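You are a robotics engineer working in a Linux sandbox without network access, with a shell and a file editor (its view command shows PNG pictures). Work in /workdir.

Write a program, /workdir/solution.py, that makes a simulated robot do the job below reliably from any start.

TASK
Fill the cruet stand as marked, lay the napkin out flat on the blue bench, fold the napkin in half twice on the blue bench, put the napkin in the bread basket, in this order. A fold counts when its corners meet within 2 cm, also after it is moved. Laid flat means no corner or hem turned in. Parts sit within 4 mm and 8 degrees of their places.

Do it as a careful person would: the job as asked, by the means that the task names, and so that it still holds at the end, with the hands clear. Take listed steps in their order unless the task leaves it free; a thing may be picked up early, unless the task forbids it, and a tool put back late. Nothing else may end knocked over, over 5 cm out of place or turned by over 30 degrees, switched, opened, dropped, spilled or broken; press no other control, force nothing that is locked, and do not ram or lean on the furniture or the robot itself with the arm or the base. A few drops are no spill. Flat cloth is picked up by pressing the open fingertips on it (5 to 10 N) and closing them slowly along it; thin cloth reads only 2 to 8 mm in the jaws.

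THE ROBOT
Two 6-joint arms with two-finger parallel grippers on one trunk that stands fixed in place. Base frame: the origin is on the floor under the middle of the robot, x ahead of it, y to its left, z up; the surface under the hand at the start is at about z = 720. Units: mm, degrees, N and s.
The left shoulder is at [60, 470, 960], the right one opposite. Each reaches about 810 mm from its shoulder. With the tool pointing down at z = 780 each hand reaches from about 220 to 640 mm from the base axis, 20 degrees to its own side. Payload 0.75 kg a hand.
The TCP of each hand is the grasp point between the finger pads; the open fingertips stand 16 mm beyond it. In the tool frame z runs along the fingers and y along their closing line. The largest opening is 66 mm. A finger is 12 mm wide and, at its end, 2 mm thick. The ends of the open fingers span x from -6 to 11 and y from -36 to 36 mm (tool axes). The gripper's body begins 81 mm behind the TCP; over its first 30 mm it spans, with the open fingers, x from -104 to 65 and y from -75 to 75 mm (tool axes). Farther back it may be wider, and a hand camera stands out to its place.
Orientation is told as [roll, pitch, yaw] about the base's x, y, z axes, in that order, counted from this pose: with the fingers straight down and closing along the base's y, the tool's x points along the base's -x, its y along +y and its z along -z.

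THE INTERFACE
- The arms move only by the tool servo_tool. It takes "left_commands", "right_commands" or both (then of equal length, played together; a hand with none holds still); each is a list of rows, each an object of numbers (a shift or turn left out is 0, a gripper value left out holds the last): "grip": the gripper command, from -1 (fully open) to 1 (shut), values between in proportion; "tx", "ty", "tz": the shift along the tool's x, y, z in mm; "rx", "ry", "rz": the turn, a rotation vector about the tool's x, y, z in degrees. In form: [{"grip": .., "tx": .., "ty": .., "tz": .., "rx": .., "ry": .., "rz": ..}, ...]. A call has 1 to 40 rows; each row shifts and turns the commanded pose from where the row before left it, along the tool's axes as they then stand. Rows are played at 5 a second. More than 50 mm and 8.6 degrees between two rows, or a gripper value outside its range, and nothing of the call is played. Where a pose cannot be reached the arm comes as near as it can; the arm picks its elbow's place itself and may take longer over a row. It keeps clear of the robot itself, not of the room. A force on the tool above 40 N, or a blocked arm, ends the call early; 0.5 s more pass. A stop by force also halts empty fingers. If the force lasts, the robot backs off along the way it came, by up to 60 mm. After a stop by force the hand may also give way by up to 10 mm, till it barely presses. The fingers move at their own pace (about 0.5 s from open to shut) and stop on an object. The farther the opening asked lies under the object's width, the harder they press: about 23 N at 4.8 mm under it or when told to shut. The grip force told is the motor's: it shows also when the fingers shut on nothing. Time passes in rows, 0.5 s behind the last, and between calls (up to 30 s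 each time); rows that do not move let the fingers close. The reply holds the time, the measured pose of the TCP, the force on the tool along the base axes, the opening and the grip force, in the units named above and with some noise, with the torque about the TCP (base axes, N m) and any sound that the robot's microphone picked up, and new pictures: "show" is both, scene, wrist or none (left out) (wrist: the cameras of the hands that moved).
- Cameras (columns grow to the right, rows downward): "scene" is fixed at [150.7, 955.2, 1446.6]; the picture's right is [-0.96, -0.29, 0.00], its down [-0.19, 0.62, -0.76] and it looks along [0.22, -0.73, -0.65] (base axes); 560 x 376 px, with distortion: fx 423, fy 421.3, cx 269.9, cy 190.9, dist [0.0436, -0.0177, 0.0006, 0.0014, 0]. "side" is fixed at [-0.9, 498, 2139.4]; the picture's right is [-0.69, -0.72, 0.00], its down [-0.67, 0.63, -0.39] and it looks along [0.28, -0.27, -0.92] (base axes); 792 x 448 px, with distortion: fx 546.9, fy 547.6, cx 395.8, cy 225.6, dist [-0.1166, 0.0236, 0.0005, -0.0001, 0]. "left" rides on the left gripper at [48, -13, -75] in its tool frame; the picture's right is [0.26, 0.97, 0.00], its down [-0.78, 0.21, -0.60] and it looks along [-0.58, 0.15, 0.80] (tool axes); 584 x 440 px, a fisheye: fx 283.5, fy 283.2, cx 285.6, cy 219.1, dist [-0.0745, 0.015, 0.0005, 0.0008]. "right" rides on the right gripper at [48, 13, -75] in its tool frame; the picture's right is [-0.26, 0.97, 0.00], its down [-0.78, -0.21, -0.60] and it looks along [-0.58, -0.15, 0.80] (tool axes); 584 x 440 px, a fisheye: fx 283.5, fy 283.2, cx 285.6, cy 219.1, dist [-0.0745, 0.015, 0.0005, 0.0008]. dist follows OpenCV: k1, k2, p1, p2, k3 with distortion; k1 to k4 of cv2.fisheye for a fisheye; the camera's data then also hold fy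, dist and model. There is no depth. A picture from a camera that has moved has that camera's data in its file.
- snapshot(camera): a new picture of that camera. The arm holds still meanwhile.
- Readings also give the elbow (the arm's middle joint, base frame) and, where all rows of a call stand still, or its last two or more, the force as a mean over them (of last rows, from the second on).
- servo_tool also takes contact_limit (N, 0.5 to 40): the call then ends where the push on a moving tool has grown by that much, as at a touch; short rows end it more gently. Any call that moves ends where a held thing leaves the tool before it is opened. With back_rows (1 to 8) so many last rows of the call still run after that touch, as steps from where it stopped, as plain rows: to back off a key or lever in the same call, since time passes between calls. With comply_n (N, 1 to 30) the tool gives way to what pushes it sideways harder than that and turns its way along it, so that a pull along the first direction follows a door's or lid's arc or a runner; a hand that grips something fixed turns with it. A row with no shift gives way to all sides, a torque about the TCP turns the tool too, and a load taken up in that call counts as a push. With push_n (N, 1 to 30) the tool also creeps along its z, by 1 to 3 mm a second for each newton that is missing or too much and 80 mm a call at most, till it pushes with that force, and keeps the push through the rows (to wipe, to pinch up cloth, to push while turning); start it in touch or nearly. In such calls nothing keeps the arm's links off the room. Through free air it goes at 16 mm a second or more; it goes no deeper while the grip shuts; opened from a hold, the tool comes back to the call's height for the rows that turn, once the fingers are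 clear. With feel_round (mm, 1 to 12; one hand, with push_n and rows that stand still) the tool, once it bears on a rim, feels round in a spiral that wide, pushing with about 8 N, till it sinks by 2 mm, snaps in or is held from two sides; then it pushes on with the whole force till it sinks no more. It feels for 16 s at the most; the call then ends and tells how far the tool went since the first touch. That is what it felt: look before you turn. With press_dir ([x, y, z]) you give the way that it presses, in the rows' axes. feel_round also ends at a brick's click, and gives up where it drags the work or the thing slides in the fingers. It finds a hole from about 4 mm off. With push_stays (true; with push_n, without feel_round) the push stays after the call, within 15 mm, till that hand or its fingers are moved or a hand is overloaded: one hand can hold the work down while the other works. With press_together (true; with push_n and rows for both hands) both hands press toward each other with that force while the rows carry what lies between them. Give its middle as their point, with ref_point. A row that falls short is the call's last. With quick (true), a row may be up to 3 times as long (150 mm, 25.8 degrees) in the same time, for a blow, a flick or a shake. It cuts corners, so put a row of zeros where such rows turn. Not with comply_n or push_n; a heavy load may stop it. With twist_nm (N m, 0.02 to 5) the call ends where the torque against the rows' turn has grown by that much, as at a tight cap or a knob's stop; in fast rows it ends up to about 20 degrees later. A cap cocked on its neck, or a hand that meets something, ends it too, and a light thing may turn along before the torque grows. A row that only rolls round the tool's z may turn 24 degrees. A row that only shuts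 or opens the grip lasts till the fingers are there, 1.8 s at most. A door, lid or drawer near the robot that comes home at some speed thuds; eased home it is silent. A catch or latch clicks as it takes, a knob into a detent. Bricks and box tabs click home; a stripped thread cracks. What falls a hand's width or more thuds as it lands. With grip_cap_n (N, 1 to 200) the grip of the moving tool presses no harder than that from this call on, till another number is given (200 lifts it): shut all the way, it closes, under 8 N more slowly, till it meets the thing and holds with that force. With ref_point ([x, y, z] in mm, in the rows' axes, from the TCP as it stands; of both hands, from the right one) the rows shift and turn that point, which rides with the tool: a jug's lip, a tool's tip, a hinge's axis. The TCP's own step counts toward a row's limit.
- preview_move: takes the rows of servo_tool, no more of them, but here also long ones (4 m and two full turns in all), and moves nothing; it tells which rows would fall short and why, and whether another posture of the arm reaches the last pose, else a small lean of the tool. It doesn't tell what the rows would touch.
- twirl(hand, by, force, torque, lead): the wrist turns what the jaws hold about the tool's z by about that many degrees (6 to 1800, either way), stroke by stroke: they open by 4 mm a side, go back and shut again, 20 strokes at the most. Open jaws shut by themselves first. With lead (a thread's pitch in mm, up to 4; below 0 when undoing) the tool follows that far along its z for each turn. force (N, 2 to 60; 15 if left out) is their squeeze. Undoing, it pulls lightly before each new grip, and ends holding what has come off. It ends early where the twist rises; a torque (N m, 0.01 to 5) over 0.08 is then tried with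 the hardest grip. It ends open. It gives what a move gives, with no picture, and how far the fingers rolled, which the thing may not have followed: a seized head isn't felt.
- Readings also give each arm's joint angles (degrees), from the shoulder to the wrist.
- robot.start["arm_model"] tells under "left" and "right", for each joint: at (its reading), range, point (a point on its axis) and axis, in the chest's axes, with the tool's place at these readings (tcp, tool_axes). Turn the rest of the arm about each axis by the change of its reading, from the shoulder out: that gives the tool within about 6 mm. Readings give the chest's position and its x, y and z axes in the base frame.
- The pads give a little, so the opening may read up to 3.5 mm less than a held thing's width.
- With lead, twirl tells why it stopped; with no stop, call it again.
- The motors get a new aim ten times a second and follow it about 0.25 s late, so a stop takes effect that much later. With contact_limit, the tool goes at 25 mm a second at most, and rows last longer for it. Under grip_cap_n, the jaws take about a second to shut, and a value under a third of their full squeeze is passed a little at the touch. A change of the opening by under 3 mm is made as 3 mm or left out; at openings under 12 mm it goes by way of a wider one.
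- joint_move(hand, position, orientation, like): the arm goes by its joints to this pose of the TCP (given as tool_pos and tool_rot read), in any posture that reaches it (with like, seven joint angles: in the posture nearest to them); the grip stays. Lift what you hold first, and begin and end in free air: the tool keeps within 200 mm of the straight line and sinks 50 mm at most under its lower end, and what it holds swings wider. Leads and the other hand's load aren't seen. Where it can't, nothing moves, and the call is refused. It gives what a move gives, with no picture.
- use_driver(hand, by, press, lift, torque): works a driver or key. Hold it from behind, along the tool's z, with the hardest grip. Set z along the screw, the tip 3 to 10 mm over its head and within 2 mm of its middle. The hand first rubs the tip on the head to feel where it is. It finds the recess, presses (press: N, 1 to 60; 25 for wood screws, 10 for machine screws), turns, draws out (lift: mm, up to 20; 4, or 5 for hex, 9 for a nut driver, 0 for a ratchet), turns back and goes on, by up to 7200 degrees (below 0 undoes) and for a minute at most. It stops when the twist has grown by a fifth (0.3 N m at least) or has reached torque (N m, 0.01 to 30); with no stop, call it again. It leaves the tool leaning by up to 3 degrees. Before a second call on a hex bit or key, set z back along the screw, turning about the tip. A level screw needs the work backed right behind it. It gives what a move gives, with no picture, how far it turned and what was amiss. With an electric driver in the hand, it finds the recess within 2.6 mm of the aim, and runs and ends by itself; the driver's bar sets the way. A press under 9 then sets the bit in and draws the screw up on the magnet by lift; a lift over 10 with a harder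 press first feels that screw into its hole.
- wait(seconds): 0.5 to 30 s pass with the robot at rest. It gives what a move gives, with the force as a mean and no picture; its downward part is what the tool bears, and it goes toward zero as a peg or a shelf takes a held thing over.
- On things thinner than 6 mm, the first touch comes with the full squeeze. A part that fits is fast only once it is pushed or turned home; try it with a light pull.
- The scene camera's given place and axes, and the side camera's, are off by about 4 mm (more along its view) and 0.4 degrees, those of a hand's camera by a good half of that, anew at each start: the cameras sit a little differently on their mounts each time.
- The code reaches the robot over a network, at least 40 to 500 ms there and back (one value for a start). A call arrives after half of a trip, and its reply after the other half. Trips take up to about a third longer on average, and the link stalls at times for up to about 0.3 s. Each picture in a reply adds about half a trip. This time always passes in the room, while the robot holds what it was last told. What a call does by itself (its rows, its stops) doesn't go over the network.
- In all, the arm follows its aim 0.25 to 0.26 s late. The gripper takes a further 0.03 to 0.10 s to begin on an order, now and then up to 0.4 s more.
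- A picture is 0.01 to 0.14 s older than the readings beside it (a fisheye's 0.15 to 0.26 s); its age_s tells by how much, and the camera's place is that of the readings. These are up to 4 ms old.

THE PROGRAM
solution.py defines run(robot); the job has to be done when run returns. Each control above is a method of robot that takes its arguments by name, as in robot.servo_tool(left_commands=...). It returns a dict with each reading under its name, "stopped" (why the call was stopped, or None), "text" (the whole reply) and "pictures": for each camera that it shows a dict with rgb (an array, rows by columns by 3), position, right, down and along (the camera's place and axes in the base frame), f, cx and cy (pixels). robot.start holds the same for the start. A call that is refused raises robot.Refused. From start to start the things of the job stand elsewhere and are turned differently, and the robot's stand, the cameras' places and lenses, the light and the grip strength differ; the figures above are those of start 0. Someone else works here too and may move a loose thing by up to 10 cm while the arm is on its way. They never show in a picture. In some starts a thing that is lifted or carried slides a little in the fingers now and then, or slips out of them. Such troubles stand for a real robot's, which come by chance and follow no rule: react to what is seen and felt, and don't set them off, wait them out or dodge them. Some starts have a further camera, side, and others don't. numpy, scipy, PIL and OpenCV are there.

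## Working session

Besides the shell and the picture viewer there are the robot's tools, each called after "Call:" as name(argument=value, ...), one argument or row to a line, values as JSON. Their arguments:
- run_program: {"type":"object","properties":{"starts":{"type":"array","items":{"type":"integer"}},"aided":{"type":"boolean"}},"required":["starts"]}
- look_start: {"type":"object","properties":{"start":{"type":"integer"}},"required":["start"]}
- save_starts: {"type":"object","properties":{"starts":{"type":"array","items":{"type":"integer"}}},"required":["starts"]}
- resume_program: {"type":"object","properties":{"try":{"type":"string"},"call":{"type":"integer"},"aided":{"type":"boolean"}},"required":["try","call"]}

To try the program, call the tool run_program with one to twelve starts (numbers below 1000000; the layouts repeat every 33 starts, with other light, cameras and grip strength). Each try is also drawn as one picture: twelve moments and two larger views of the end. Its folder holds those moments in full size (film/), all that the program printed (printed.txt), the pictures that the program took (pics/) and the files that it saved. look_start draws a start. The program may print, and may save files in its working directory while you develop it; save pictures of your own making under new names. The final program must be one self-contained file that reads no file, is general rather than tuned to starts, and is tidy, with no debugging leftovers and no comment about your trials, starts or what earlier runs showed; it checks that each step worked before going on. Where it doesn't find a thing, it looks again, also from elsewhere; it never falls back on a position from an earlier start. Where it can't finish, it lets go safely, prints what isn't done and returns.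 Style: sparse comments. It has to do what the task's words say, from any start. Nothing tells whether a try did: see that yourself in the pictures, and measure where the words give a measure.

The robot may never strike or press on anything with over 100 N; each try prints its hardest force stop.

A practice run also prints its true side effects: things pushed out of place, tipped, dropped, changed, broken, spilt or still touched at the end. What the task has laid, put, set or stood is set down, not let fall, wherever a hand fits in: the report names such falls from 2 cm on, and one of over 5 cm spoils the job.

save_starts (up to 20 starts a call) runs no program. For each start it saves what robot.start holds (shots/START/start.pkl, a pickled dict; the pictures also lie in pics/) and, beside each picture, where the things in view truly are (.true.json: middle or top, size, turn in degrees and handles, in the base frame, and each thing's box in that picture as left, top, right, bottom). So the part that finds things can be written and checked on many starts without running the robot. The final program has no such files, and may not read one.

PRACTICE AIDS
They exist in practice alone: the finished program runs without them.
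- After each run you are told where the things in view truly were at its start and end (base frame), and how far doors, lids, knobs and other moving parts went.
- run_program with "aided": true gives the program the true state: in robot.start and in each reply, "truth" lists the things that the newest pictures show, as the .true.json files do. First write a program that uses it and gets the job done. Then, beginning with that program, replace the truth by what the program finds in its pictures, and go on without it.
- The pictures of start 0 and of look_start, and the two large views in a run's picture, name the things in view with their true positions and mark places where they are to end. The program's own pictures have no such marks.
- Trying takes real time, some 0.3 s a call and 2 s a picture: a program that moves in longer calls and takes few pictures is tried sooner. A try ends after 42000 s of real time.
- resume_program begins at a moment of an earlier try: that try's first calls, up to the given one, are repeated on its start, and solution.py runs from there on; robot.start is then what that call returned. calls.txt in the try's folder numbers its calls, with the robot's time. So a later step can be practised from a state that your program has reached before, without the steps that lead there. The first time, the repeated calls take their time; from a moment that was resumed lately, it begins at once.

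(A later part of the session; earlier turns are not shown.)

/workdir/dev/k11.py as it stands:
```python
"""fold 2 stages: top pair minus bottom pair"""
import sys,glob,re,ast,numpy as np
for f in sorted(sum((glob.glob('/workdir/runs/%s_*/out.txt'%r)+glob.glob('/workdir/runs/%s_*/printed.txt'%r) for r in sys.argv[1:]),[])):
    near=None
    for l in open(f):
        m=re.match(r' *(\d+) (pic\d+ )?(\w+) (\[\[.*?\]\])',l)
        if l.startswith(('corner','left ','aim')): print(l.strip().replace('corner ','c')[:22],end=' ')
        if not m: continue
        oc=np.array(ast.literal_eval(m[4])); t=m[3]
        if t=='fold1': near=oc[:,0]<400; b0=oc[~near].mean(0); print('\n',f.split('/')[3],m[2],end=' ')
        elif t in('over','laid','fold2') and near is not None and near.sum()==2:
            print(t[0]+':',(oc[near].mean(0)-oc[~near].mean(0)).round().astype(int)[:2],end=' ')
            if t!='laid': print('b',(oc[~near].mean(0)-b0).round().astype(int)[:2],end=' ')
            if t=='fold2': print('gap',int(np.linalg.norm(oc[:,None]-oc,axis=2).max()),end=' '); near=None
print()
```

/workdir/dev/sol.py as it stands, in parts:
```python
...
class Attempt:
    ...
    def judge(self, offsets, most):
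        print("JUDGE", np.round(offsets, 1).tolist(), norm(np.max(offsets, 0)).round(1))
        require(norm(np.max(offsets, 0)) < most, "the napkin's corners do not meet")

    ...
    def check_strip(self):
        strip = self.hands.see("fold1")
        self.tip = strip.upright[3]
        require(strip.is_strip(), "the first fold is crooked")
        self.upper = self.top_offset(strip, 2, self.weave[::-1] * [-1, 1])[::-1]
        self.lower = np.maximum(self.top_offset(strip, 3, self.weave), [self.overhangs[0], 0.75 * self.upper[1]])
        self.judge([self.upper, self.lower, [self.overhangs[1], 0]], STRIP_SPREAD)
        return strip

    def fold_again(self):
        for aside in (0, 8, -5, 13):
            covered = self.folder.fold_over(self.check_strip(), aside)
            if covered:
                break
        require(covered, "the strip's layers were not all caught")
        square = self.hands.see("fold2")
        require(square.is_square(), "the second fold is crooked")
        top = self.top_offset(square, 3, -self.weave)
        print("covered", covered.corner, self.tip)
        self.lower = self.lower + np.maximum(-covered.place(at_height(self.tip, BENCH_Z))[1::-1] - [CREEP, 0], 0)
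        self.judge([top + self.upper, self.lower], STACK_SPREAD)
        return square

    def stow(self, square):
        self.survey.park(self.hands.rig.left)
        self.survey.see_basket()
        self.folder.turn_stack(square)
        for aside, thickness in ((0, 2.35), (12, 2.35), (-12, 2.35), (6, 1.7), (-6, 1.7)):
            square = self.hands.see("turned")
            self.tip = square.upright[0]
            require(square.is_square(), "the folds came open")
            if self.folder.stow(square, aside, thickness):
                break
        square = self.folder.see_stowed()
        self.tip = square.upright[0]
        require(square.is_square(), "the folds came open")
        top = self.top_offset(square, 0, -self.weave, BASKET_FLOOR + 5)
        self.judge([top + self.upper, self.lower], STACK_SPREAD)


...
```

Call:
run_program(
  starts=[47,48,49,50,51,52],
  aided=true,
)

```text
start 47: the program ran to its end; ended at 1471 s after 1130 calls; force stops 0; side effects: cs basket was pushed out of place; picture: runs/136_start47/film.png
truly, at the start (base frame, mm): cruet stand middle [334.0, 421.0, 798.0], turned -93.0 degrees; oil flask middle [416.0, 555.0, 783.0], turned -82.0 degrees; vinegar flask middle [515.0, 450.0, 783.0], turned 69.0 degrees; salt shaker middle [597.0, 511.0, 752.0], turned 148.0 degrees; pepper shaker middle [446.0, 322.0, 752.0], turned 109.0 degrees; toothpick pot middle [557.0, 364.0, 753.0], turned 107.0 degrees; napkin middle [479.0, 94.0, 743.0], its own corners [[420.0, 120.0, 723.0], [486.0, 29.0, 725.0], [539.0, -27.0, 726.0], [495.0, 234.0, 721.0]], 24% lying open; blue bench top [490.0, 110.0, 720.0], turned -90.0 degrees; bread basket top [405.0, -210.0, 726.0], turned -90.0 degrees; bread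 basket middle [405.0, -210.0, 735.0], turned -90.0 degrees
truly, at the end (base frame, mm): cruet stand middle [334.0, 421.0, 798.0], turned -93.0 degrees; oil flask middle [363.0, 461.0, 791.0], turned -117.0 degrees; vinegar flask middle [359.0, 377.0, 791.0], turned 110.0 degrees; salt shaker middle [300.0, 480.0, 760.0], turned 93.0 degrees; pepper shaker middle [295.0, 366.0, 760.0], turned -174.0 degrees; toothpick pot middle [298.0, 422.0, 761.0], turned 179.0 degrees; napkin middle [499.0, -11.0, 726.0], its own corners [[435.0, 132.0, 721.0], [355.0, -147.0, 732.0], [552.0, -161.0, 727.0], [621.0, 109.0, 738.0]], 62% lying open; blue bench top [490.0, 110.0, 720.0], turned -90.0 degrees; bread basket top [407.0, -377.0, 726.0], turned -91.0 degrees; bread basket middle [407.0, -377.0, 735.0], turned -91.0 degrees

start 48: the program ran to its end; ended at 1504 s after 1073 calls; force stops 0; side effects: cs basket was pushed out of place; picture: runs/136_start48/film.png
truly, at the start (base frame, mm): cruet stand middle [407.0, 430.0, 798.0], turned -83.0 degrees; oil flask middle [728.0, 411.0, 783.0], turned -150.0 degrees; vinegar flask middle [679.0, 315.0, 783.0], turned 59.0 degrees; salt shaker middle [608.0, 435.0, 752.0], turned 113.0 degrees; pepper shaker middle [551.0, 345.0, 752.0], turned 177.0 degrees; toothpick pot middle [595.0, 227.0, 753.0], turned -38.0 degrees; napkin middle [471.0, 76.0, 741.0], its own corners [[407.0, 105.0, 721.0], [454.0, -13.0, 723.0], [543.0, 118.0, 738.0], [501.0, 201.0, 721.0]], 20% lying open; blue bench top [490.0, 110.0, 720.0], turned -90.0 degrees; bread basket top [405.0, -210.0, 726.0], turned -90.0 degrees; bread basket middle [405.0, -210.0, 735.0], turned -90.0 degrees
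truly, at the end (base frame, mm): cruet stand middle [407.0, 429.0, 798.0], turned -83.0 degrees; oil flask middle [428.0, 475.0, 791.0], turned 166.0 degrees; vinegar flask middle [439.0, 391.0, 791.0], turned 132.0 degrees; salt shaker middle [364.0, 481.0, 760.0], turned -67.0 degrees; pepper shaker middle [377.0, 370.0, 760.0], turned -57.0 degrees; toothpick pot middle [370.0, 425.0, 761.0], turned 19.0 degrees; napkin middle [411.0, 5.0, 723.0], its own corners [[463.0, -147.0, 752.0], [271.0, -124.0, 735.0], [287.0, 184.0, 729.0], [485.0, 155.0, 734.0]], 75% lying open; blue bench top [490.0, 110.0, 720.0], turned -90.0 degrees; bread basket top [397.0, -385.0, 726.0], turned -90.0 degrees

start 49: the program ran to its end; ended at 1491 s after 1019 calls; force stops 0; side effects: cs basket was pushed out of place; picture: runs/136_start49/film.png
truly, at the start (base frame, mm): cruet stand middle [264.0, 351.0, 798.0], turned -110.0 degrees; oil flask middle [492.0, 315.0, 783.0], turned 57.0 degrees; vinegar flask middle [550.0, 220.0, 783.0], turned -1.0 degrees; salt shaker middle [497.0, 452.0, 752.0], turned 175.0 degrees; pepper shaker middle [315.0, 209.0, 752.0], turned -6.0 degrees; toothpick pot middle [401.0, 461.0, 753.0], turned 143.0 degrees; napkin middle [379.0, -39.0, 740.0], its own corners [[318.0, -31.0, 721.0], [432.0, -109.0, 721.0], [448.0, 11.0, 721.0], [306.0, 67.0, 721.0]], 20% lying open; blue bench top [390.0, 10.0, 720.0], turned -90.0 degrees; bread basket top [305.0, -310.0, 726.0], turned -90.0 degrees; bread basket middle [305.0, -310.0, 735.0], turned -90.0 degrees; leaflet middle [762.0, 34.0, 903.0], turned -90.0 degrees
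truly, at the end (base frame, mm): cruet stand middle [328.0, 351.0, 798.0], turned -110.0 degrees; oil flask middle [369.0, 383.0, 791.0], turned 13.0 degrees; vinegar flask middle [339.0, 302.0, 791.0], turned 54.0 degrees; salt shaker middle [313.0, 417.0, 760.0], turned 134.0 degrees; pepper shaker middle [276.0, 311.0, 760.0], turned -70.0 degrees; toothpick pot middle [294.0, 364.0, 761.0], turned 119.0 degrees; napkin middle [565.0, 19.0, 727.0], its own corners [[605.0, -204.0, 728.0], [490.0, 22.0, 743.0], [651.0, 191.0, 736.0], [422.0, 5.0, 727.0]], 43% lying open; blue bench top [390.0, 10.0, 720.0], turned -90.0 degrees; bread basket top [404.0, -376.0, 726.0], turned -90.0 degrees; bread basket middle [404.0, -376.0, 735.0], turned -90.0 degrees

start 50: the program ran to its end; ended at 312 s after 235 calls; force stops 0; side effects: none; picture: runs/136_start50/film.png
truly, at the start (base frame, mm): cruet stand middle [279.0, 288.0, 798.0], turned -88.0 degrees; oil flask middle [612.0, 304.0, 783.0], turned -64.0 degrees; vinegar flask middle [606.0, 193.0, 783.0], turned 100.0 degrees; salt shaker middle [554.0, 53.0, 752.0], turned 47.0 degrees; pepper shaker middle [416.0, 221.0, 752.0], turned -60.0 degrees; toothpick pot middle [427.0, 343.0, 753.0], turned -135.0 degrees; napkin middle [313.0, -20.0, 739.0], its own corners [[252.0, -13.0, 739.0], [315.0, -109.0, 722.0], [324.0, 37.0, 755.0], [282.0, 104.0, 721.0]], 21% lying open; blue bench top [440.0, -40.0, 720.0], turned -90.0 degrees; bread basket top [355.0, -360.0, 726.0], turned -90.0 degrees; bread basket middle [355.0, -360.0, 735.0], turned -90.0 degrees; red tape gun middle [419.0, 1034.0, 749.0], turned 10.0 degrees
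truly, at the end (base frame, mm): cruet stand middle [309.0, 289.0, 798.0], turned -88.0 degrees; oil flask middle [335.0, 334.0, 791.0], turned -114.0 degrees; vinegar flask middle [338.0, 247.0, 791.0], turned 178.0 degrees; salt shaker middle [271.0, 345.0, 760.0], turned 16.0 degrees; pepper shaker middle [416.0, 221.0, 752.0], turned -60.0 degrees; toothpick pot middle [273.0, 289.0, 761.0], turned -7.0 degrees; napkin middle [313.0, -20.0, 739.0], its own corners [[252.0, -13.0, 739.0], [315.0, -109.0, 722.0], [324.0, 37.0, 755.0], [282.0, 104.0, 721.0]], 21% lying open; blue bench top [440.0, -40.0, 720.0], turned -90.0 degrees; bread basket top [355.0, -360.0, 726.0], turned -90.0 degrees; bread basket middle [355.0, -360.0, 735.0], turned -90.0 degrees

start 51: the program ran to its end; ended at 1697 s after 1023 calls; force stops 2, the hardest at 46 N; side effects: none; picture: runs/136_start51/film.png
truly, at the start (base frame, mm): cruet stand middle [265.0, 287.0, 798.0], turned -87.0 degrees; oil flask middle [522.0, 335.0, 783.0], turned 62.0 degrees; vinegar flask middle [493.0, 237.0, 783.0], turned -177.0 degrees; salt shaker middle [444.0, 170.0, 752.0], turned -171.0 degrees; pepper shaker middle [513.0, 140.0, 752.0], turned -89.0 degrees; toothpick pot middle [390.0, 169.0, 753.0], turned -101.0 degrees; napkin middle [339.0, -8.0, 741.0], its own corners [[276.0, 25.0, 721.0], [325.0, -95.0, 721.0], [352.0, -90.0, 774.0], [348.0, 137.0, 721.0]], 22% lying open; blue bench top [440.0, -40.0, 720.0], turned -90.0 degrees; bread basket top [355.0, -360.0, 726.0], turned -90.0 degrees; bread basket middle [355.0, -360.0, 735.0], turned -90.0 degrees
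truly, at the end (base frame, mm): cruet stand middle [313.0, 332.0, 798.0], turned -87.0 degrees; oil flask middle [338.0, 377.0, 791.0], turned 11.0 degrees; vinegar flask middle [342.0, 291.0, 791.0], turned -98.0 degrees; salt shaker middle [273.0, 387.0, 760.0], turned 156.0 degrees; pepper shaker middle [279.0, 274.0, 760.0], turned -31.0 degrees; toothpick pot middle [276.0, 330.0, 761.0], turned -129.0 degrees; napkin middle [392.0, -13.0, 722.0], its own corners [[234.0, -89.0, 721.0], [551.0, -91.0, 721.0], [559.0, -94.0, 725.0], [234.0, -90.0, 732.0]], 50% lying open; blue bench top [440.0, -40.0, 720.0], turned -90.0 degrees; bread basket top [395.0, -380.0, 726.0], turned -89.0 degrees; bread basket middle [395.0, -380.0, 735.0], turned -89.0 degrees

start 52: the program ran to its end; ended at 1687 s after 1109 calls; force stops 1, the hardest at 40 N; side effects: none; picture: runs/136_start52/film.png
truly, at the start (base frame, mm): cruet stand middle [349.0, 347.0, 798.0], turned -80.0 degrees; oil flask middle [497.0, 317.0, 783.0], turned 88.0 degrees; vinegar flask middle [393.0, 496.0, 783.0], turned -89.0 degrees; salt shaker middle [644.0, 333.0, 752.0], turned 19.0 degrees; pepper shaker middle [484.0, 395.0, 752.0], turned 97.0 degrees; toothpick pot middle [613.0, 201.0, 753.0], turned -147.0 degrees; napkin middle [455.0, 41.0, 738.0], its own corners [[403.0, 72.0, 721.0], [436.0, -52.0, 721.0], [521.0, 89.0, 754.0], [468.0, 168.0, 721.0]], 22% lying open; blue bench top [440.0, 60.0, 720.0], turned -90.0 degrees; bread basket top [355.0, -260.0, 726.0], turned -90.0 degrees; bread basket middle [355.0, -260.0, 735.0], turned -90.0 degrees
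truly, at the end (base frame, mm): cruet stand middle [349.0, 347.0, 798.0], turned -80.0 degrees; oil flask middle [370.0, 395.0, 791.0], turned 51.0 degrees; vinegar flask middle [383.0, 308.0, 791.0], turned 10.0 degrees; salt shaker middle [303.0, 396.0, 760.0], turned -16.0 degrees; pepper shaker middle [324.0, 285.0, 760.0], turned 122.0 degrees; toothpick pot middle [312.0, 340.0, 761.0], turned -108.0 degrees; napkin middle [356.0, -256.0, 731.0], its own corners [[431.0, -173.0, 735.0], [443.0, -173.0, 727.0], [435.0, -187.0, 727.0], [432.0, -192.0, 727.0]], 27% lying open; blue bench top [440.0, 60.0, 720.0], turned -90.0 degrees; bread basket top [359.0, -263.0, 726.0], turned -90.0 degrees; bread basket middle [359.0, -263.0, 735.0], turned -90.0 degrees
```

```bash
cd /workdir/dev; python3 k12.py 136 | cut -c1-400; python3 k11.py 136 | grep o: | cut -c1-230; tail -40 ../runs/136_start50/out.txt | cut -c1-200
```

```text
136_start47
 24 T56   S82  S93 s96 s97 s97 S98 85 S97 86 S97 84 S96 s98 |F 27 40 S61 S52 S44 T40 S62
         1-28  1-9   1   1   1  *3  3  *4  4  *3  3  *2   3  6         +   *       *    
      *  1-12   *1   1   1   1   1  1   1  1   1  1   1   1  8         *       *        
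         1-12   *6   7   7   7   8  3   7  3   7  3   6   7  1             *   *        
        *2-25 12-9  10  11  10  *6  6  *6  6  *6  6  *6   6  5                         *
136_start48
 20 T41 S34 S32 T35 T39 S28 T37 S41 S43 T45  S79  S95   U94   F77    U76  S95   S92   U92  S94   U94    F75
                                  +   *     1-25 1-16 u1-18 11-18 u15-17   +7   7-9     7   *6     6 *14-26
          +   *   *       *   *       *      *13   11    11  1-18   1-17   *5   5-9     6   *1     1   9-21
                                              *1   *3     3    *2      2 17-9 +1-33 u1-32 0-25 u1-26  15-21
                      *           *       *    1   *1     1    *3      3    6 *5-21  5-21    5     5 *32-26
136_start49
 20 T35   S73   U73 S94 s96 |F 51 36 S47 S49 S52 T30 S51  S92   U92   S81   S89   s94   s94  s95   S95   U95   F78   U78 S57 T30 S43
      + +1-16  1-19   1   1  2                             *6     6     6    *6     7     7    6     5     5 *9-14  9-11            
            1     1  *1   1  1                              4     4 *1-16 *6-10  8-14  8-13    6  5-11  5-11 *6-14 u9-11       *   +
            5     4  *2   2  2         *               + 1-32 u0-29 +3-42 10-23 10-15 10-14 10-9 *1-16 u1-21 15-12 u3-10   *        
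         1-16 u1-19   1   1  1                             *1     1     1     1     1     1    1    *1     1  1-12  1-10   *        
136_start50





136_start51
 22 T34   S77  S98 s97  S92 U92 s97 |F 49 62  S83   U83  S95   U94   F76  U76   S94 U95 S98 |F |F 50
      * *1-12 1-10   1 1-11  u1   1  3         *8     8  *10    10    *8    8     1   1   1  3  1   
            1   *1   1    1   1   1  1          1     1   *1     1    *2    2     1   1   1  4  5   
            5   *3   3   *2   2   2  1       1-21 u1-21 1-15 u1-15 10-14 u9-9    *7   7  *7  1  1   
        *4-12    1   1   *1   1   1  5       1-29  1-29 1-13  1-13  6-14  6-9 *3-13  u4  *6  1  1   
136_start52
 22 T35 S40 S46 S38 T31 S28    S71    U71    S89    U89  s92   s94  s93 S94 S95 |F
                            +16-36  13-35  *6-21   6-21 4-15 15-12 15-9  12  *4  1
                  *       * +18-49 u17-47  15-29  15-19   11 13-13   10  *2   3  5
              +   +          11-65 u11-62  11-24 u16-14   15    15   15 +13  15 15
          *   +       +      22-36  22-35 *16-21  16-14   15    16 16-9  17  *3  1
 136_start47 pic32  c[ 0.  -5.5] c[17. 27.] c[ 4. 17.] left -10.0817509292039 o: [-38  88] b [-19   0] c[-3.5 -6. ] c[ 18.5 -19.5] l: [-38  90] l: [-37  88] f: [-28  88] b [-20  -2] gap 176 aim 136 1.0 aim 126 0.97 aim 144 0.98 ai
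 136_start52 pic24  c[1.5 9. ] c[ 19.  -19.5] c[-0.5  7. ] left 24.97736486488225 o: [ 0 12] b [-6 -1] c[ 1. -2.] c[ 13.  -19.5] l: [ 4 10] l: [4 8] f: [12  2] b [-5 -2] gap 24 
plan toothpick pot 9.0 [426.9 341.  769.    0.  -20.  -99.4]
check toothpick pot [-2.5  2.8  0. ]
hover [ 2.6 -2.4  0. ] [0. 0.] 0.7272727272727273
width 32.7 [-0.1 -0.6 -0.9  0.1 -0.3 -0.2]
held 1.1165836707322068
place 11.6 [272.6 285.4 776.1   0.  -20.   29.1]
slide 0.0 0.8
aim 116 0.99
   well [-0.5 -0.2  0.4]
aim 105 1.0
   well [-0.5  0.1  0.4]
off [-0.1 -0.1  4. ]
down [ 0.6  0.1 -0.5  0.2 -0.1 -0.2]
down [ 0.9  0.7 -0.9  0.2 -0.2  0.1]
plan salt shaker 8.8 [552.1  49.7 775.    0.  -20.  -40.5]
check salt shaker [-0.2  0.6  0. ]
hover [ 0.3 -0.   0. ] [0.  0.8] 0.9772727272727273
width 33.1 [ 0.2 -0.4  2.4  0.1 -0.3 -0.2]
held 1.2557839906514598
place 9.7 [271.5 342.  785.7   0.  -20.  -71.3]
slide 0.0 0.88
aim 72 0.85
   well [-0.1  1.1  0.8]
aim 69 0.85
   well [-0.1  1.8  1.9]
off [ 0.6 -0.9  4. ]
aim 68 0.92
   well [0.  1.3 1.1]
off [0.3 0.  5.9]
down [-0.2 -0.1 -0.9 -0.2  0.   0.1]
down [-0.7  0.2 -0.1 -0.1  0.1  0.1]
plan pepper shaker -12.4 [186.2 554.8 775.    0.   20.    3.8]
SEATED oil 1 z728 t0 | vin 0 z728 t0 | too 1 z728 t0 | sal 1 z728 t0 | pep 141 z720 t0
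Traceback (most recent call last):
  File "/workdir/dev/x_e2.py", line 30, in run
    try: F.fill(V)
         ~~~~~~^^^
  File "/workdir/dev/sol.py", line 1762, in fill
    raise Unfinished("not in the cruet stand: " + ", ".join(c.name for c in CRUETS if c not in room.seated))
sol.Unfinished: not in the cruet stand: pepper shaker
```

```bash
cd /workdir/runs; for f in 136_*/out.txt; do echo $f; grep -E "JUDGE|RESULT|^mishap|overhangs|^curl|STOP|clamp |^mouth" $f | sed -e 's/off [0-9]* [^]]*\] //g' -e "s/the napkin's corners do not meet/J/" -e 's/RESULT //' -e 's/curl \[[^]]*\]/c/' -e 's/mouth \[[^]]*\] \([0-9]*\)[.0-9]* \([-0-9]*\..\)[0-9]*/m\1,\2/' -e 's/\(clamp [0-9.]*\) .*/\1/' -e 's/the first fold is crooked/S/' -e 's/the second fold is crooked/Q/' -e 's/the folds came open/O/' -e 's/.*STOP/STOP/' | cut -c1-110 | tr '\n' ';'; echo; done
```

```text
136_start47/out.txt
c 10.0;c 6.0;c 6.4;c 1.9;c 2.2;overhangs [-0.   9.1];mishap the napkin's midline was not caught;c 5.7;c 6.0;c 2.3;c 1.9;overhangs [ 0.5 21.2];mishap the napkin's midline was not caught;c 5.6;c 5.6;c 2.8;c 1.5;STOP left 899.2 stopped in row 12 (right hand): the held thing left the tool; the commanded pose is now th [ 1;STOP right 899.2 stopped in row 12 (right hand): the held thing left the tool; the commanded pose is now th [2;overhangs [-1.8 -2. ];mishap the napkin's midline was not caught;c 5.0;c 5.4;c 2.8;c 2.1;overhangs [1.3 3.5];fold1 12 True S;JUDGE [[6.6, 5.5], [1.3, 4.1], [3.5, 0.0]] 8.6;fold1 12 True J;m14,13.2;clamp 1.5;clamp 8.4;fold1 12 True the strip's layers were not all caught;fold2 176 False Q;mishap Q;
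136_start48/out.txt
STOP left 138.2 stopped in row 4 (left hand): the arm was blocked; the commanded pose is now the measured  [-4;mishap the left arm was stopped on its way: stopped in row 4 (left hand): the arm was blocked; the commanded p;c 19.3;
136_start49/out.txt
STOP left 267.7 stopped in row 4 (left hand): the held thing left the tool; the commanded pose is now the  [ 0;mishap a cruet slipped out of the hand;c -0.1;c -0.7;c 1.3;c 5.9;overhangs [-1.3 -1.2];fold1 36 False S;mishap S;
136_start50/out.txt

136_start51/out.txt
c 16.9;c 9.5;c 9.0;c 2.3;c 3.4;overhangs [-0.7  0.4];fold1 17 True S;JUDGE [[1.0, 0.0], [0.0, 7.1], [0.4, 0.0]] 7.2;fold1 17 True J;m52,10.9;STOP left 916.0 stopped in row 5 (left hand): the force on the tool passed its limit at 46 N (the readings [-1;mishap an arm was stopped on its way: stopped in row 5 (left hand): the force on the tool passed its limit at ;c 0.9;c 8.6;c 6.2;c 24.3;c 0.7;c 4.3;c 6.4;c 2.5;overhangs [-0.5 -0.7];fold1 9 True S;JUDGE [[0.0, 9.1], [1.0, 6.8], [-0.7, 0.0]] 9.1;fold1 9 True J;m51,4.0;clamp 1.5;fold1 10 True S;JUDGE [[0.0, 5.8], [0.0, 4.4], [-0.7, 0.0]] 5.8;fold1 10 True J;m54,5.3;STOP left 1678.0 stopped in row 6 (left hand): the force on the tool passed its limit at 45 N (the readings [-;mishap an arm was stopped on its way: stopped in row 6 (left hand): the force on the tool passed its limit at ;
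136_start52/out.txt
STOP left 898.4 stopped in row 1 (left hand): the force on the tool passed its limit at 40 N (the readings [-3;STOP right 898.4 stopped in row 1 (left hand): the force on the tool passed its limit at 40 N (the readings [0;c 13.5;c 9.2;c 1.4;c 29.8;c 1.8;c 1.1;c 8.2;c 6.1;overhangs [3.2 0.6];fold1 17 True S;JUDGE [[4.1, 0.0], [3.2, 1.0], [0.6, 0.0]] 4.2;fold1 17 True J;m37,7.2;clamp 2.0;clamp 2.0;fold1 17 True the strip's layers were not all caught;fold2 25 False Q;JUDGE [[22.7, 0.0], [6.2, 23.1]] 32.4;fold2 25 False J;turned 22 True O;clamp 7.3;stowed 23 True O;JUDGE [[19.0, 0.0], [6.2, 23.1]] 29.9;stowed 23 False J;
```

```bash
cd /workdir/runs; head -12 136_start50/out.txt | cut -c1-250; grep -n -i -B1 -A2 pepper 136_start50/out.txt | head -20 | cut -c1-200; cd ../dev; sed -n 76,160p parts/50_survey.py; grep -n -A75 "def inspect" parts/55_fill.py
```

```text
locate toothpick pot 9 upright 0.60 lying 0.39 [173.1 404.4 736.5] -47
draw 3.0 [30.2  0. ]
plan oil flask 8.5 [611.9 301.1 782.    0.  -20.  -17. ]
check oil flask [11.9  5.8  0. ]
hover [-11.9  -5.1   0. ] [0. 0.] 0.5
width 48.6 [ 0.8  0.7 -0.7  0.2 -0.  -0.6]
held 1.3850556625224404
place 22.1 [335.6 330.5 789.3   0.  -20.  -67. ]
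slide 0.0 0.73
aim 115 0.98
   well [0.4 1.1 0.5]
aim 107 0.97
64-down [-0.7  0.2 -0.1 -0.1  0.1  0.1]
65:plan pepper shaker -12.4 [186.2 554.8 775.    0.   20.    3.8]
66-SEATED oil 1 z728 t0 | vin 0 z728 t0 | too 1 z728 t0 | sal 1 z728 t0 | pep 141 z720 t0
67-Traceback (most recent call last):
--
72-    raise Unfinished("not in the cruet stand: " + ", ".join(c.name for c in CRUETS if c not in room.seated))
73:sol.Unfinished: not in the cruet stand: pepper shaker
        views, seen = [], 0
        for pose in poses:
            if seen < wanted and in_reach(arm, pose, 8):
                views.append(self.see(arm, pose))
                seen += self.see_stand(views[-1]) is not None
        if seen < 4:
            raise Unfinished("the %s hand could not see the cruet stand" % arm.name)
        return views

    def middle(self):
        return on_stand(self.calibration.stand, np.zeros(3))

    def near_poses(self, arm):
        for yaw, slant, distance in [(80, 30, 300), (140, 15, 280), (20, 0, 270), (-60, 35, 320), (-120, 25, 300),
                                     (-170, 35, 380), (-90, 5, 270), (-30, 20, 300), (40, 20, 300)]:
            options = [viewpoint(arm, self.middle(), yaw, slant + more, distance + farther)
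                       for farther in range(0, 301, 30) for more in (0, 8, 16, 24, -10)]
            yield from [pose for pose in options if in_reach(arm, pose, 15) and pose[2] > 915 and pose[0] > 215][:1]

    def far_poses(self, arm):
        for azimuth, radius, z, roll in [(62, 540, 1130, 0), (68, 560, 1080, 40), (52, 560, 1090, 30),
                                         (45, 550, 1080, -25), (55, 500, 1170, -45), (66, 560, 1070, -30),
                                         (66, 500, 1200, 20), (56, 570, 1060, 0), (60, 530, 1140, 45)]:
            wrist = np.r_[arm.shoulder[:2] + radius * toward(azimuth), z]
            yield aimed(arm, wrist, self.middle(), roll)

    def overview(self, arm, target):
        line = target[:2] - arm.shoulder[:2]
        radius = np.clip(norm(line) - 200, 220, 510)
        wrist = arm.shoulder + np.r_[radius * unit(line), min(330, np.sqrt(580 ** 2 - radius ** 2))]
        return aimed(arm, wrist, at_height(arm.shoulder[:2] + max(norm(line) - 50, radius + 30) * unit(line), BENCH_Z), 0)

    def sweep(self, shift=0):
        """Pictures of the bench around the stand."""
        left, views = self.rig.left, []
        for x, across, yaw in [(400, 160, 30), (560, 130, 0), (620, -130, -15), (450, -170, -45)]:
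            target = [x - shift / 2, self.room.stand[1] + across + np.sign(across) * shift, BENCH_Z]
            pose = viewpoint(left, target, yaw + shift / 4, 28, 400)
            views.append(self.see(left, within_reach(left, np.r_[max(pose[0], 290), pose[1:]])))
        return views

    def see_basket(self):
        right, room = self.rig.right, self.room
        views = []
        for target in ([] if room.basket is None else [room.basket[:2]]) + [
                np.array([x, room.stand[1] + across]) for x, across in ((380, -580), (420, -440), (360, -720))]:
            views.append(self.see(right, self.overview(right, target)))
            found = find_basket(views[-2:], target)
            if found is not None:
                room.basket = found
                return views
        raise Unfinished("the bread basket was not found")

    def begin(self):
        """Calibrates both arms and finds the stand, the ledge and the basket; returns the left hand's pictures."""
        (left, right), room = self.rig.arms, self.room
        self.park(right)
        views = [self.find_stand()]
        views += self.calibrate(left, self.near_poses(left), 7)
        for _ in range(3):
            places = len(self.calibration.places)
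            self.park(left)
            self.calibrate(right, self.far_poses(right), 6)
            self.park(right)
            views.append(self.find_stand())
            if len(self.calibration.places) == places:
                break
            self.calibration.forget(right)
        views = [view.update() for view in views]
        for shift in (0, 80):
            views += self.sweep(shift)
            room.ledge = room.ledge or find_ledge(views[-4:] + self.see_basket())
            if room.ledge:
                self.park(right)
                return views
        raise Unfinished("the end of the bench was not found")


def within_reach(arm, pose, spare=10):
    """The pose, drawn toward the shoulder as far as needed."""
    inward = np.r_[unit(arm.shoulder[:2] - pose[:2]), np.zeros(4)]
    for back in range(0, 300, 10):
        if in_reach(arm, pose + back * inward, spare):
            return pose + back * inward
    return pose
418:    def inspect(self):
419-        """Strikes off the cruets whose wells are seen to be empty."""
420-        view, room = self.survey.find_stand(), self.room
421-        for cruet in CRUETS:
422-            shoulder = view.project(room.seat(cruet) + (cruet.wall - 10) * UP + 0.75 * cruet.radius * circle(24))
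423-            wood = np.minimum(likeness(view, WOOD), 1 - likeness(view, cruet.lit))
424-            print("inspect", cruet.name, sample(wood, shoulder).mean().round(2))  # dev
425-            if sample(wood, shoulder).mean() > 0.65:
426-                room.seated.remove(cruet)
427-
428-    def fill(self, views):
429-        room = self.room
430-        self.search(views)
431-        for _ in range(45):
432-            try:
433-                if len(room.feet()) < len(CRUETS):
434-                    self.search([])
435-                self.make_way()
436-                fallen = min(room.lying, key=self.righted.count, default=None)
437-                cruet, *plan = [None] if fallen and self.righted.count(fallen) < 2 else self.next_move()
438-                if cruet:
439-                    self.move_cruet(cruet, *plan)
440-                elif fallen and self.righted.count(fallen) < 10:
441-                    self.stand_up(fallen)
442-                else:
443-                    break
444-                if len(room.seated) == len(CRUETS):
445-                    self.inspect()
446-            except Mishap as mishap:
447-                print("mishap", mishap)
448-                self.recover()
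449-            if len(room.seated) == len(CRUETS):
450-                return
451-        raise Unfinished("not in the cruet stand: " + ", ".join(c.name for c in CRUETS if c not in room.seated))
452-
453-
454-def opening(cruet):
455-    return min(66, 2 * cruet.radius + 18)
456-
457-
458-def shows(view, room, cruet):
459-    """Whether nothing known hides the cruet in this picture."""
460-    pixels = view.project(np.vstack(cruet.rings(room.loose[cruet], more=8)))
461-    return sample(room.hidden(view, but=cruet), pixels, 1).max() == 0
```

```bash
cd /workdir/dev; sed -n 1,175p parts/55_fill.py | grep -v '^$'; grep -n -A30 "def next_move" parts/55_fill.py | cut -d- -f2-
```

```text
# ---------------------------------------------------------------- filling the stand
PITCHES = (-20, -30, -10, -5, 0, -40, 10, -50, 20)
NEUTRAL = np.array([420, 400, 960, 0, 0, 0.0])
class Filler:
    def __init__(self, rig, survey, mover):
        self.rig, self.survey, self.mover, self.room, self.arm = rig, survey, mover, survey.room, rig.left
        self.held = self.foot = self.axis = self.bands = None  # the cruet in the hand, and how it sits there
        self.tried, self.relayed, self.doubted, self.regripped, self.failed, self.righted = [], [], [], [], [], []
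    def search(self, views):
        room = self.room
        for shift in (None, 80, 0, 160):
            if shift is not None:
                views = [self.survey.find_stand()] + self.survey.sweep(shift) + self.survey.sweep(-60)
            for cruet in CRUETS:
                if cruet not in room.feet() and views:
                    self.locate(cruet, views, (170, room.stand[1] - 470), (800, room.stand[1] + 470), shift is not None)
            if len(room.feet()) == len(CRUETS):
                return
    def locate(self, cruet, views, low, high, may_lie=True):
        room = self.room
        room.forget(cruet)
        foot, upright = spot(cruet, views, room, low, high), 0
        if foot is not None:
            room.loose[cruet], upright = foot, pose_scores(cruet, cruet.body, views, foot, UP)
        if may_lie:
            foot, axis, score = spot_lying(cruet, views, room, low, high)
            print("locate", cruet.name, len(views), "upright %.2f lying %.2f" % (upright, score), foot, round(heading(axis)))  # dev
            if score > max(0.35, upright):
                room.loose[cruet], room.lying[cruet] = foot, axis
    def load(self, pose):
        axes = tool_axes(pose[3:])
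        return np.vstack(self.held.rings(pose[:3] + axes @ self.foot, axes @ self.axis))
    def clear(self, poses, width, margin):
        return all(in_reach(self.arm, pose, 2) and self.room.clearance(self.arm, pose, width) > margin
                   and (not self.held or self.room.gap(self.load(pose)).min() > margin) for pose in poses)
    def glide(self, goal, width=None, speed=170):
        """Up, across and down, as low as the things on the way allow."""
        arm = self.arm
        for level in range(int(max(arm.goal[2], goal[2])), 1040, 20) or [max(arm.goal[2], goal[2])]:
            ends = [within_reach(arm, raised(pose, max(0, level - pose[2])), 3) for pose in (arm.goal, goal)]
            steps = int(max(norm(ends[1][:3] - ends[0][:3]) / 25, norm(ends[1][3:] - ends[0][3:]) / 10)) + 2
            if self.clear(np.linspace(*ends, steps), max(arm.width, width or 0), 16):
                break
        self.go(ends[:1], 120)
        self.go([ends[1], goal], speed, width)
    def go(self, route, speed, width=None, **options):
        stopped = self.rig.move({self.arm: route}, speed, width and {self.arm: grip_for(width)}, **options)
        if self.held and self.arm.width < 2 * self.held.radius - 8:
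            self.held = None
            for cruet in CRUETS:
                self.room.forget(cruet)
            raise Mishap("a cruet slipped out of the hand")
        if stopped:
            raise Mishap("the left arm was stopped on its way: " + stopped)
    def best_turn(self, pose, pivot, width, rises, without=(), enough=7):
        """The pose turned about the upright so that it has the most room, and that room."""
        arm, best = self.arm, (-99, pose)
        radial = heading(pose[:2] - arm.shoulder[:2])
        for yaw in sorted(range(-160, 161, 10), key=abs):
            turned = np.r_[(pose[:3] - pivot) @ about_z(radial + yaw - pose[5]).T + pivot, pose[3:5], radial + yaw]
            if best[0] < enough and in_reach(arm, [turned, raised(turned, 70)], 5):
                room = 99
                for rise in rises:
                    if room > best[0]:
                        room = min(room, self.room.clearance(arm, raised(turned, rise), width, without))
                best = max(best, (room, turned), key=lambda entry: entry[0])
        return best
    def grasp_at(self, cruet, foot, pitch):
        return self.best_turn(np.r_[foot + (cruet.wall - 1) * UP, 0, pitch, 0], foot, opening(cruet), (0, 25, 55))
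    def release_at(self, cruet, pose, foot):
        return self.best_turn(pose, foot, 2 * cruet.radius + 8, (2, 25, 55), (cruet,), 7 + 6 * self.failed.count(cruet))
    def plan(self, cruet, target):
        """The grasp that leaves the most room both where the cruet stands and at the target, and that room."""
        best = (-99, None)
        for pitch in np.roll(PITCHES, -self.failed.count(cruet)):
            room, grasp = self.grasp_at(cruet, self.room.loose[cruet], pitch) if best[0] < 6 else (-99, None)
            if room > best[0]:
                pose = np.r_[target + (cruet.wall - 1) * UP, 0, pitch, 0]
                best = max(best, (min(room, self.release_at(cruet, pose, target)[0]), grasp), key=lambda entry: entry[0])
        return best
    def look_at(self, foot, yaw):
        for distance, slant in itertools.product(range(250, 451, 25), (26, 34, 42, 50)):
            pose = viewpoint(self.arm, foot + 30 * UP, yaw, slant, distance)
            if in_reach(self.arm, pose, 6) and self.clear([pose], 66, 25):
                self.glide(pose, 66, 220)
                return self.rig.look(self.arm)
        return self.survey.see(self.arm, self.survey.overview(self.arm, foot))
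    def check(self, cruet, yaw):
        """Looks at a cruet and its neighbours from near by; returns the picture if they are where they were thought."""
        room = self.room
        known, same = room.loose[cruet], True
        for turned in (35, -35):
            view = self.look_at(known, yaw + turned)
            found = confirm(cruet, view, room, known)
            if found is not None:
                break
        print("check", cruet.name, None if found is None else found - known)
        for other, foot in list(room.loose.items()):
            near = other is not cruet and other not in room.lying and norm(foot - known) < 200
            if near and shows(view, room, other) and self.doubted.count(other) < 2:
                feet = at_height(Grid(foot[:2] - 9, foot[:2] + 10, 3).points, BENCH_Z)
                if upright_scores(other, [view], feet).max() < 0.07 and confirm(other, view, room, foot) is None:
                    print("doubt", other.name)
                    self.doubted.append(other)
                    room.forget(other)
                    same = False
        if found is None:
            room.forget(cruet)
            return None
        room.loose[cruet] = found
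        return view if same else None
    def refit(self, cruet, views, foot, way):
        """The best fit from several first guesses along a line, or None."""
        foot, share = max((fit_cruet(cruet, views, foot + shift * way, (8, 6, 4, 3)) for shift in (0, -4, 4, -9, 9)),
                          key=lambda fit: fit[1] - 0.012 * norm(fit[0] - foot))
        return foot if share > 0.55 else None
    def pick(self, cruet, grasp):
        rig, arm, room = self.rig, self.arm, self.room
        planned = room.loose[cruet]
        view = self.check(cruet, grasp[5])
        if view is None:
            return False
        way, above = at_height(toward(grasp[5]), 0), cruet.height - cruet.wall + 28
        self.glide(raised(grasp + np.r_[room.loose[cruet] - planned, 0, 0, 0], above), opening(cruet))
        rig.settle([arm], 2, 2)
        close = rig.look(arm)
        known = room.forget(cruet)
        pixels = close.project(known + np.array([[0, 0, 20], [0, 0, cruet.wall - 10]]) - 0.9 * cruet.radius * way)
        foot = self.refit(cruet, [view, close], known, way)
        print("hover", None if foot is None else foot - known, sample(likeness(close, BLUE), pixels), fit_cruet(cruet, [close], known)[1])
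        self.debug("hover", close)
        if foot is None or fit_cruet(cruet, [close], foot)[1] < 0.3:
            return False
        grasp = grasp + np.r_[foot - planned, 0, 0, 0]
        self.go([raised(grasp, above - 10), grasp], 70)
        rig.settle([arm], 1.5, 3)
        rig.set_grip({arm: 1}, 5)
        print("width", arm.width, arm.pose() - grasp)
        if not -5 < arm.width - 2 * cruet.radius < 2:
            self.let_go(66, 90)
            return False
        view = rig.look(arm)
        position, axes = view.tool
        foot = at_height(foot - axes[:, 1] * (axes[:, 1] @ (foot - position)), BENCH_Z)
        fitted = self.refit(cruet, [view], foot, way)
        print("held", None if fitted is None else (fitted - foot) @ way)
        foot = foot if fitted is None else foot + way * (way @ (fitted - foot))
        self.held, self.foot, self.axis = cruet, axes.T @ (foot - position), axes.T @ UP
        self.bands = bands(cruet, view, foot, UP)
        self.debug("grasp", view)
        self.go([raised(arm.goal, 15)], 50)
        return True
    def has_slid(self, view):
        """Follows a small slide of the held cruet; tells of a larger one."""
        position, axes = view.tool
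385:    def next_move(self):
        """The cruet to take next, its grasp, and whether it can go straight to its well."""
        room, plans = self.room, []
        for cruet in sorted(CRUETS, key=lambda cruet: self.tried.count(cruet) // 3):
            if cruet in room.loose and cruet not in room.lying and self.tried.count(cruet) < 9:
                space, grasp = self.plan(cruet, room.seat(cruet))
                print("plan", cruet.name, round(space, 1), grasp)
                if space > 3.5:
                    return cruet, grasp, True
                spare, other = self.plan(cruet, self.free_spot())
                if spare > 3.5 and norm(room.loose[cruet] - self.free_spot()) > 60 and cruet not in self.relayed:
                    return cruet, other, False
                plans += [(space, cruet, grasp)] if space > -1 else []
        return (*max(plans, key=lambda plan: plan[0])[1:], True) if plans else (None, None, False)

    def recover(self):
        """Frees the hand after a move that went wrong."""
        if self.held:
            self.go([within_reach(self.arm, raised(self.arm.goal, 30), 2)], 50)
            self.set_down()
        else:
            self.let_go(min(66, self.arm.width + 40), 40)

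    def move_cruet(self, cruet, grasp, direct):
        self.tried.append(cruet)
        if self.pick(cruet, grasp):
            if direct and self.insert():
                self.room.seated.append(cruet)
            else:
                (self.failed if direct else self.relayed).append(cruet)
                self.set_down()
```

```bash
cd /workdir/dev; grep -v '^$' parts/40_things.py | sed -n 1,95p; ls ../runs/136_start50/pics | head -70 | tr '\n' ' '
```

```text
# ---------------------------------------------------------------- seeing the cruets, the ledge and the basket
# Colours are ranges of log(red / green), log(blue / green) and log(green), counted from the bench's colour.
BLUE = ((-0.09, 0.09), (-0.07, 0.1), (-0.9, 0.5))
WOOD = ((0.24, 0.62), (-0.95, -0.28), (-0.7, 0.5))
CORK = ((0.26, 0.45), (-0.62, -0.33), (-0.15, 0.5))
METAL = ((0.12, 0.28), (-0.26, -0.09), (-0.45, 0.6))
GREY = ((0.11, 0.37), (-0.36, -0.08))
FLASK = ((24.5, 72), (20.5, 82), (15.5, 90), (11.5, 126))
class Cruet:
    """steps: radii and the heights they reach to; wall: how high its outside is a plain cylinder.
    body and top are its colours; lit is the body's colour where that faces upward.
    """
    def __init__(self, name, steps, wall, body, top, lit=None):
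        self.name, self.steps, self.wall, self.body, self.top, self.lit = name, steps, wall, body, top, lit or body
        self.radius, self.height = steps[0][0], steps[-1][1]
        self.taper = [(64, 25), (93, 10)] if self.height > 100 else [(57, 17), (64, 12), (70, 4)]
        self.well = np.r_[WELLS[name][:2], 0]
    def radii(self, heights):
        return np.interp(heights, *zip(*[(0, self.radius)] + self.taper))
    def rings(self, foot, axis=UP, more=0):
        """Points on two rings around each step."""
        across = unit(np.cross(axis, [0.6, 0.0, -0.8]))
        ring = circle(12) @ [across, np.cross(axis, across), axis]
        bottoms = [0] + [top for _, top in self.steps]
        return np.array([np.vstack([foot + (radius + more) * ring + z * axis for z in (bottom - more, top + more)])
                         for (radius, top), bottom in zip(self.steps, bottoms)])
CRUETS = [Cruet("oil flask", FLASK, 63, ((0.08, 0.28), (-3, -0.42), (-0.7, 0.5)), CORK),
          Cruet("vinegar flask", FLASK, 63, ((0.4, 3), (-0.2, 0.3), (-2.2, -0.4)), CORK),
          Cruet("toothpick pot", ((16.5, 52), (12, 66)), 50, ((-0.6, -0.11), (0.13, 0.6), (-2.2, 0)),
                ((0.3, 0.65), (-0.75, -0.18), (-2.2, -0.25)), ((-0.6, -0.04), (0.1, 0.6), (-2.2, 0.3))),
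          Cruet("salt shaker", ((16.5, 64),), 56, METAL, METAL, GREY + ((0.05, 1),)),
          Cruet("pepper shaker", ((16.5, 64),), 56, ((-0.1, 0.17), (-0.12, 0.12), (-2, -0.7)), METAL, GREY + ((-2, -0.3),))]
def tones(view):
    if not hasattr(view, "tones"):
        logs = np.log(smooth(view, 0.6) + 12)
        pixels = view.project(at_height(Grid((220, -500), (700, 700), 10).points, BENCH_Z))
        values = sample(logs, pixels)[sample(blind(view), pixels, 1) == 0]
        blue = values[(values[:, 2] - values[:, 0] > 0.2) & (values[:, 1] > 4)]
        red, green, blue = np.moveaxis(logs - (np.median(blue, 0) if len(blue) else [4.95, 5.1, 5.25]), -1, 0)
        view.tones = np.stack([red - green, blue - green, green], -1).astype(np.float16)
    return view.tones
def likeness(view, colour):
    low, high = np.float32(colour).T
    values = tones(view).astype(np.float32)
    return np.clip(0.5 + np.minimum(values - low, high - values) / np.float32([0.06, 0.08, 0.25]), 0, 1).min(-1)
def upright_scores(cruet, views, feet):
    """How well the colours in the pictures agree with the cruet standing at each of these places."""
    radius, total, count = cruet.radius, 0, 0
    for view in views:
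        near = unit(at_height(view.position - feet, 0))
        side = np.cross(UP, near)
        body = [feet + radius * (0.8 * near + a * side) + z * cruet.wall * UP for z in (0.15, 0.7) for a in (-0.6, 0.6)]
        around = [feet + (radius + 7) * way + z * UP for way, z in ((side, 25), (-side, 25), (near, 0))]
        top = [feet + 5 * way + (cruet.height - 1) * UP for way in (side, -side)]
        pixels = view.project(np.array(body + around + top))
        shown = sample(blind(view), pixels, 1).max(0) == 0
        own, cap = sample(likeness(view, cruet.body), pixels[:7]), sample(likeness(view, cruet.top), pixels[7:])
        weight = shown * np.minimum(1, (450 / norm(view.position - feet)) ** 2)
        total += weight * (own[:4].mean(0) - own[4:].mean(0)) * (0.3 + 0.7 * cap.mean(0))
        count += weight
    return total / (count + 0.1 * np.sqrt(len(views)))
def spot(cruet, views, room, low, high, step=5.0):
    """Where the cruet stands on the bench, or None."""
    feet = at_height(Grid(low, high, step).points, BENCH_Z)
    scores = upright_scores(cruet, views, feet)
    scores *= ((room.before_ledge(feet) > cruet.radius - 8) & (feet[..., 0] > room.front)
               & (from_block(feet, room.stand, STAND_HALF, STAND_TOP) > cruet.radius - 8))
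    best, found = 0.06, None
    for _ in range(3):
        cell = np.unravel_index(np.argmax(scores), scores.shape)
        if scores[cell] > 0.1:
            near = sorted(views, key=lambda view: norm(view.position - feet[cell]))[:7]
            foot, share = fit_cruet(cruet, near, feet[cell])
            if share > 0.5 and scores[cell] * share ** 2 > best:
                best, found = scores[cell] * share ** 2, foot
        scores[norm(feet - feet[cell]) < 30] = 0
    return found
def confirm(cruet, view, room, known):
    """Where the cruet stands, if its colours or its outline show near its known place."""
    found = spot(cruet, [view], room, known[:2] - 12, known[:2] + 13, 3)
    if found is None:
        foot, share = fit_cruet(cruet, [view], known)
        return foot if share > 0.75 and norm(foot - known) < 7 else None
    return found
def fit_cruet(cruet, views, foot, reaches=(6, 4, 3, 2)):
    """Fits an upright cruet's place and seeming radius to its outline; also tells what share of that was found."""
    images, masks = [smooth(view, 0.6) for view in views], [blind(view, 3) for view in views]
    heights = np.linspace(3, cruet.wall - 12, 14)
    fit, share = np.zeros(3), 0
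    shifted = lambda points, normals, x: points + np.r_[x[:2], 0] + x[2] * normals
    for reach in reaches:
        edges, shown = [], 0
        for view, image, mask in zip(views, images, masks):
            eye = (view.position - foot - fit)[:2]
            graze = np.degrees(np.arccos(min(cruet.radius / norm(eye), 0.9)))
000_left.json 000_left.png 000_right.json 000_right.png 000_scene.json 000_scene.png 000_side.json 000_side.png 005_left.json 005_left.png 009_left.json 009_left.png 013_left.json 013_left.png 016_left.json 016_left.png 020_left.json 020_left.png 023_left.json 023_left.png 027_left.json 027_left.png 031_left.json 031_left.png 036_right.json 036_right.png 040_right.json 040_right.png 043_right.json 043_right.png 047_right.json 047_right.png 050_right.json 050_right.png 054_right.json 054_right.png 059_left.json 059_left.png 063_left.json 063_left.png 066_left.json 066_left.png 070_left.json 070_left.png 073_left.json 073_left.png 077_right.json 077_right.png 079_side.json 079_side.png 080_scene.json 080_scene.png 085_left.json 085_left.png 088_left.json 088_left.png 092_left.json 092_left.png 096_left.json 096_left.png 099_left.json 099_left.png 103_left.json 103_left.png 106_left.json 106_left.png 110_left.json 110_left.png 113_left.json 113_left.png 
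```

```bash
cd /workdir/dev; python3 -c "
import cv2,numpy as np
ims=[cv2.resize(cv2.imread('../runs/136_start50/pics/%03d_left.png'%k),(390,294)) for k in (5,9,13,16,20,23,27,31,63,66,70,73)]
cv2.imwrite('o.png',np.vstack([np.hstack(ims[k:k+4]) for k in (0,4,8)]))"
```

```text
(no output)
```

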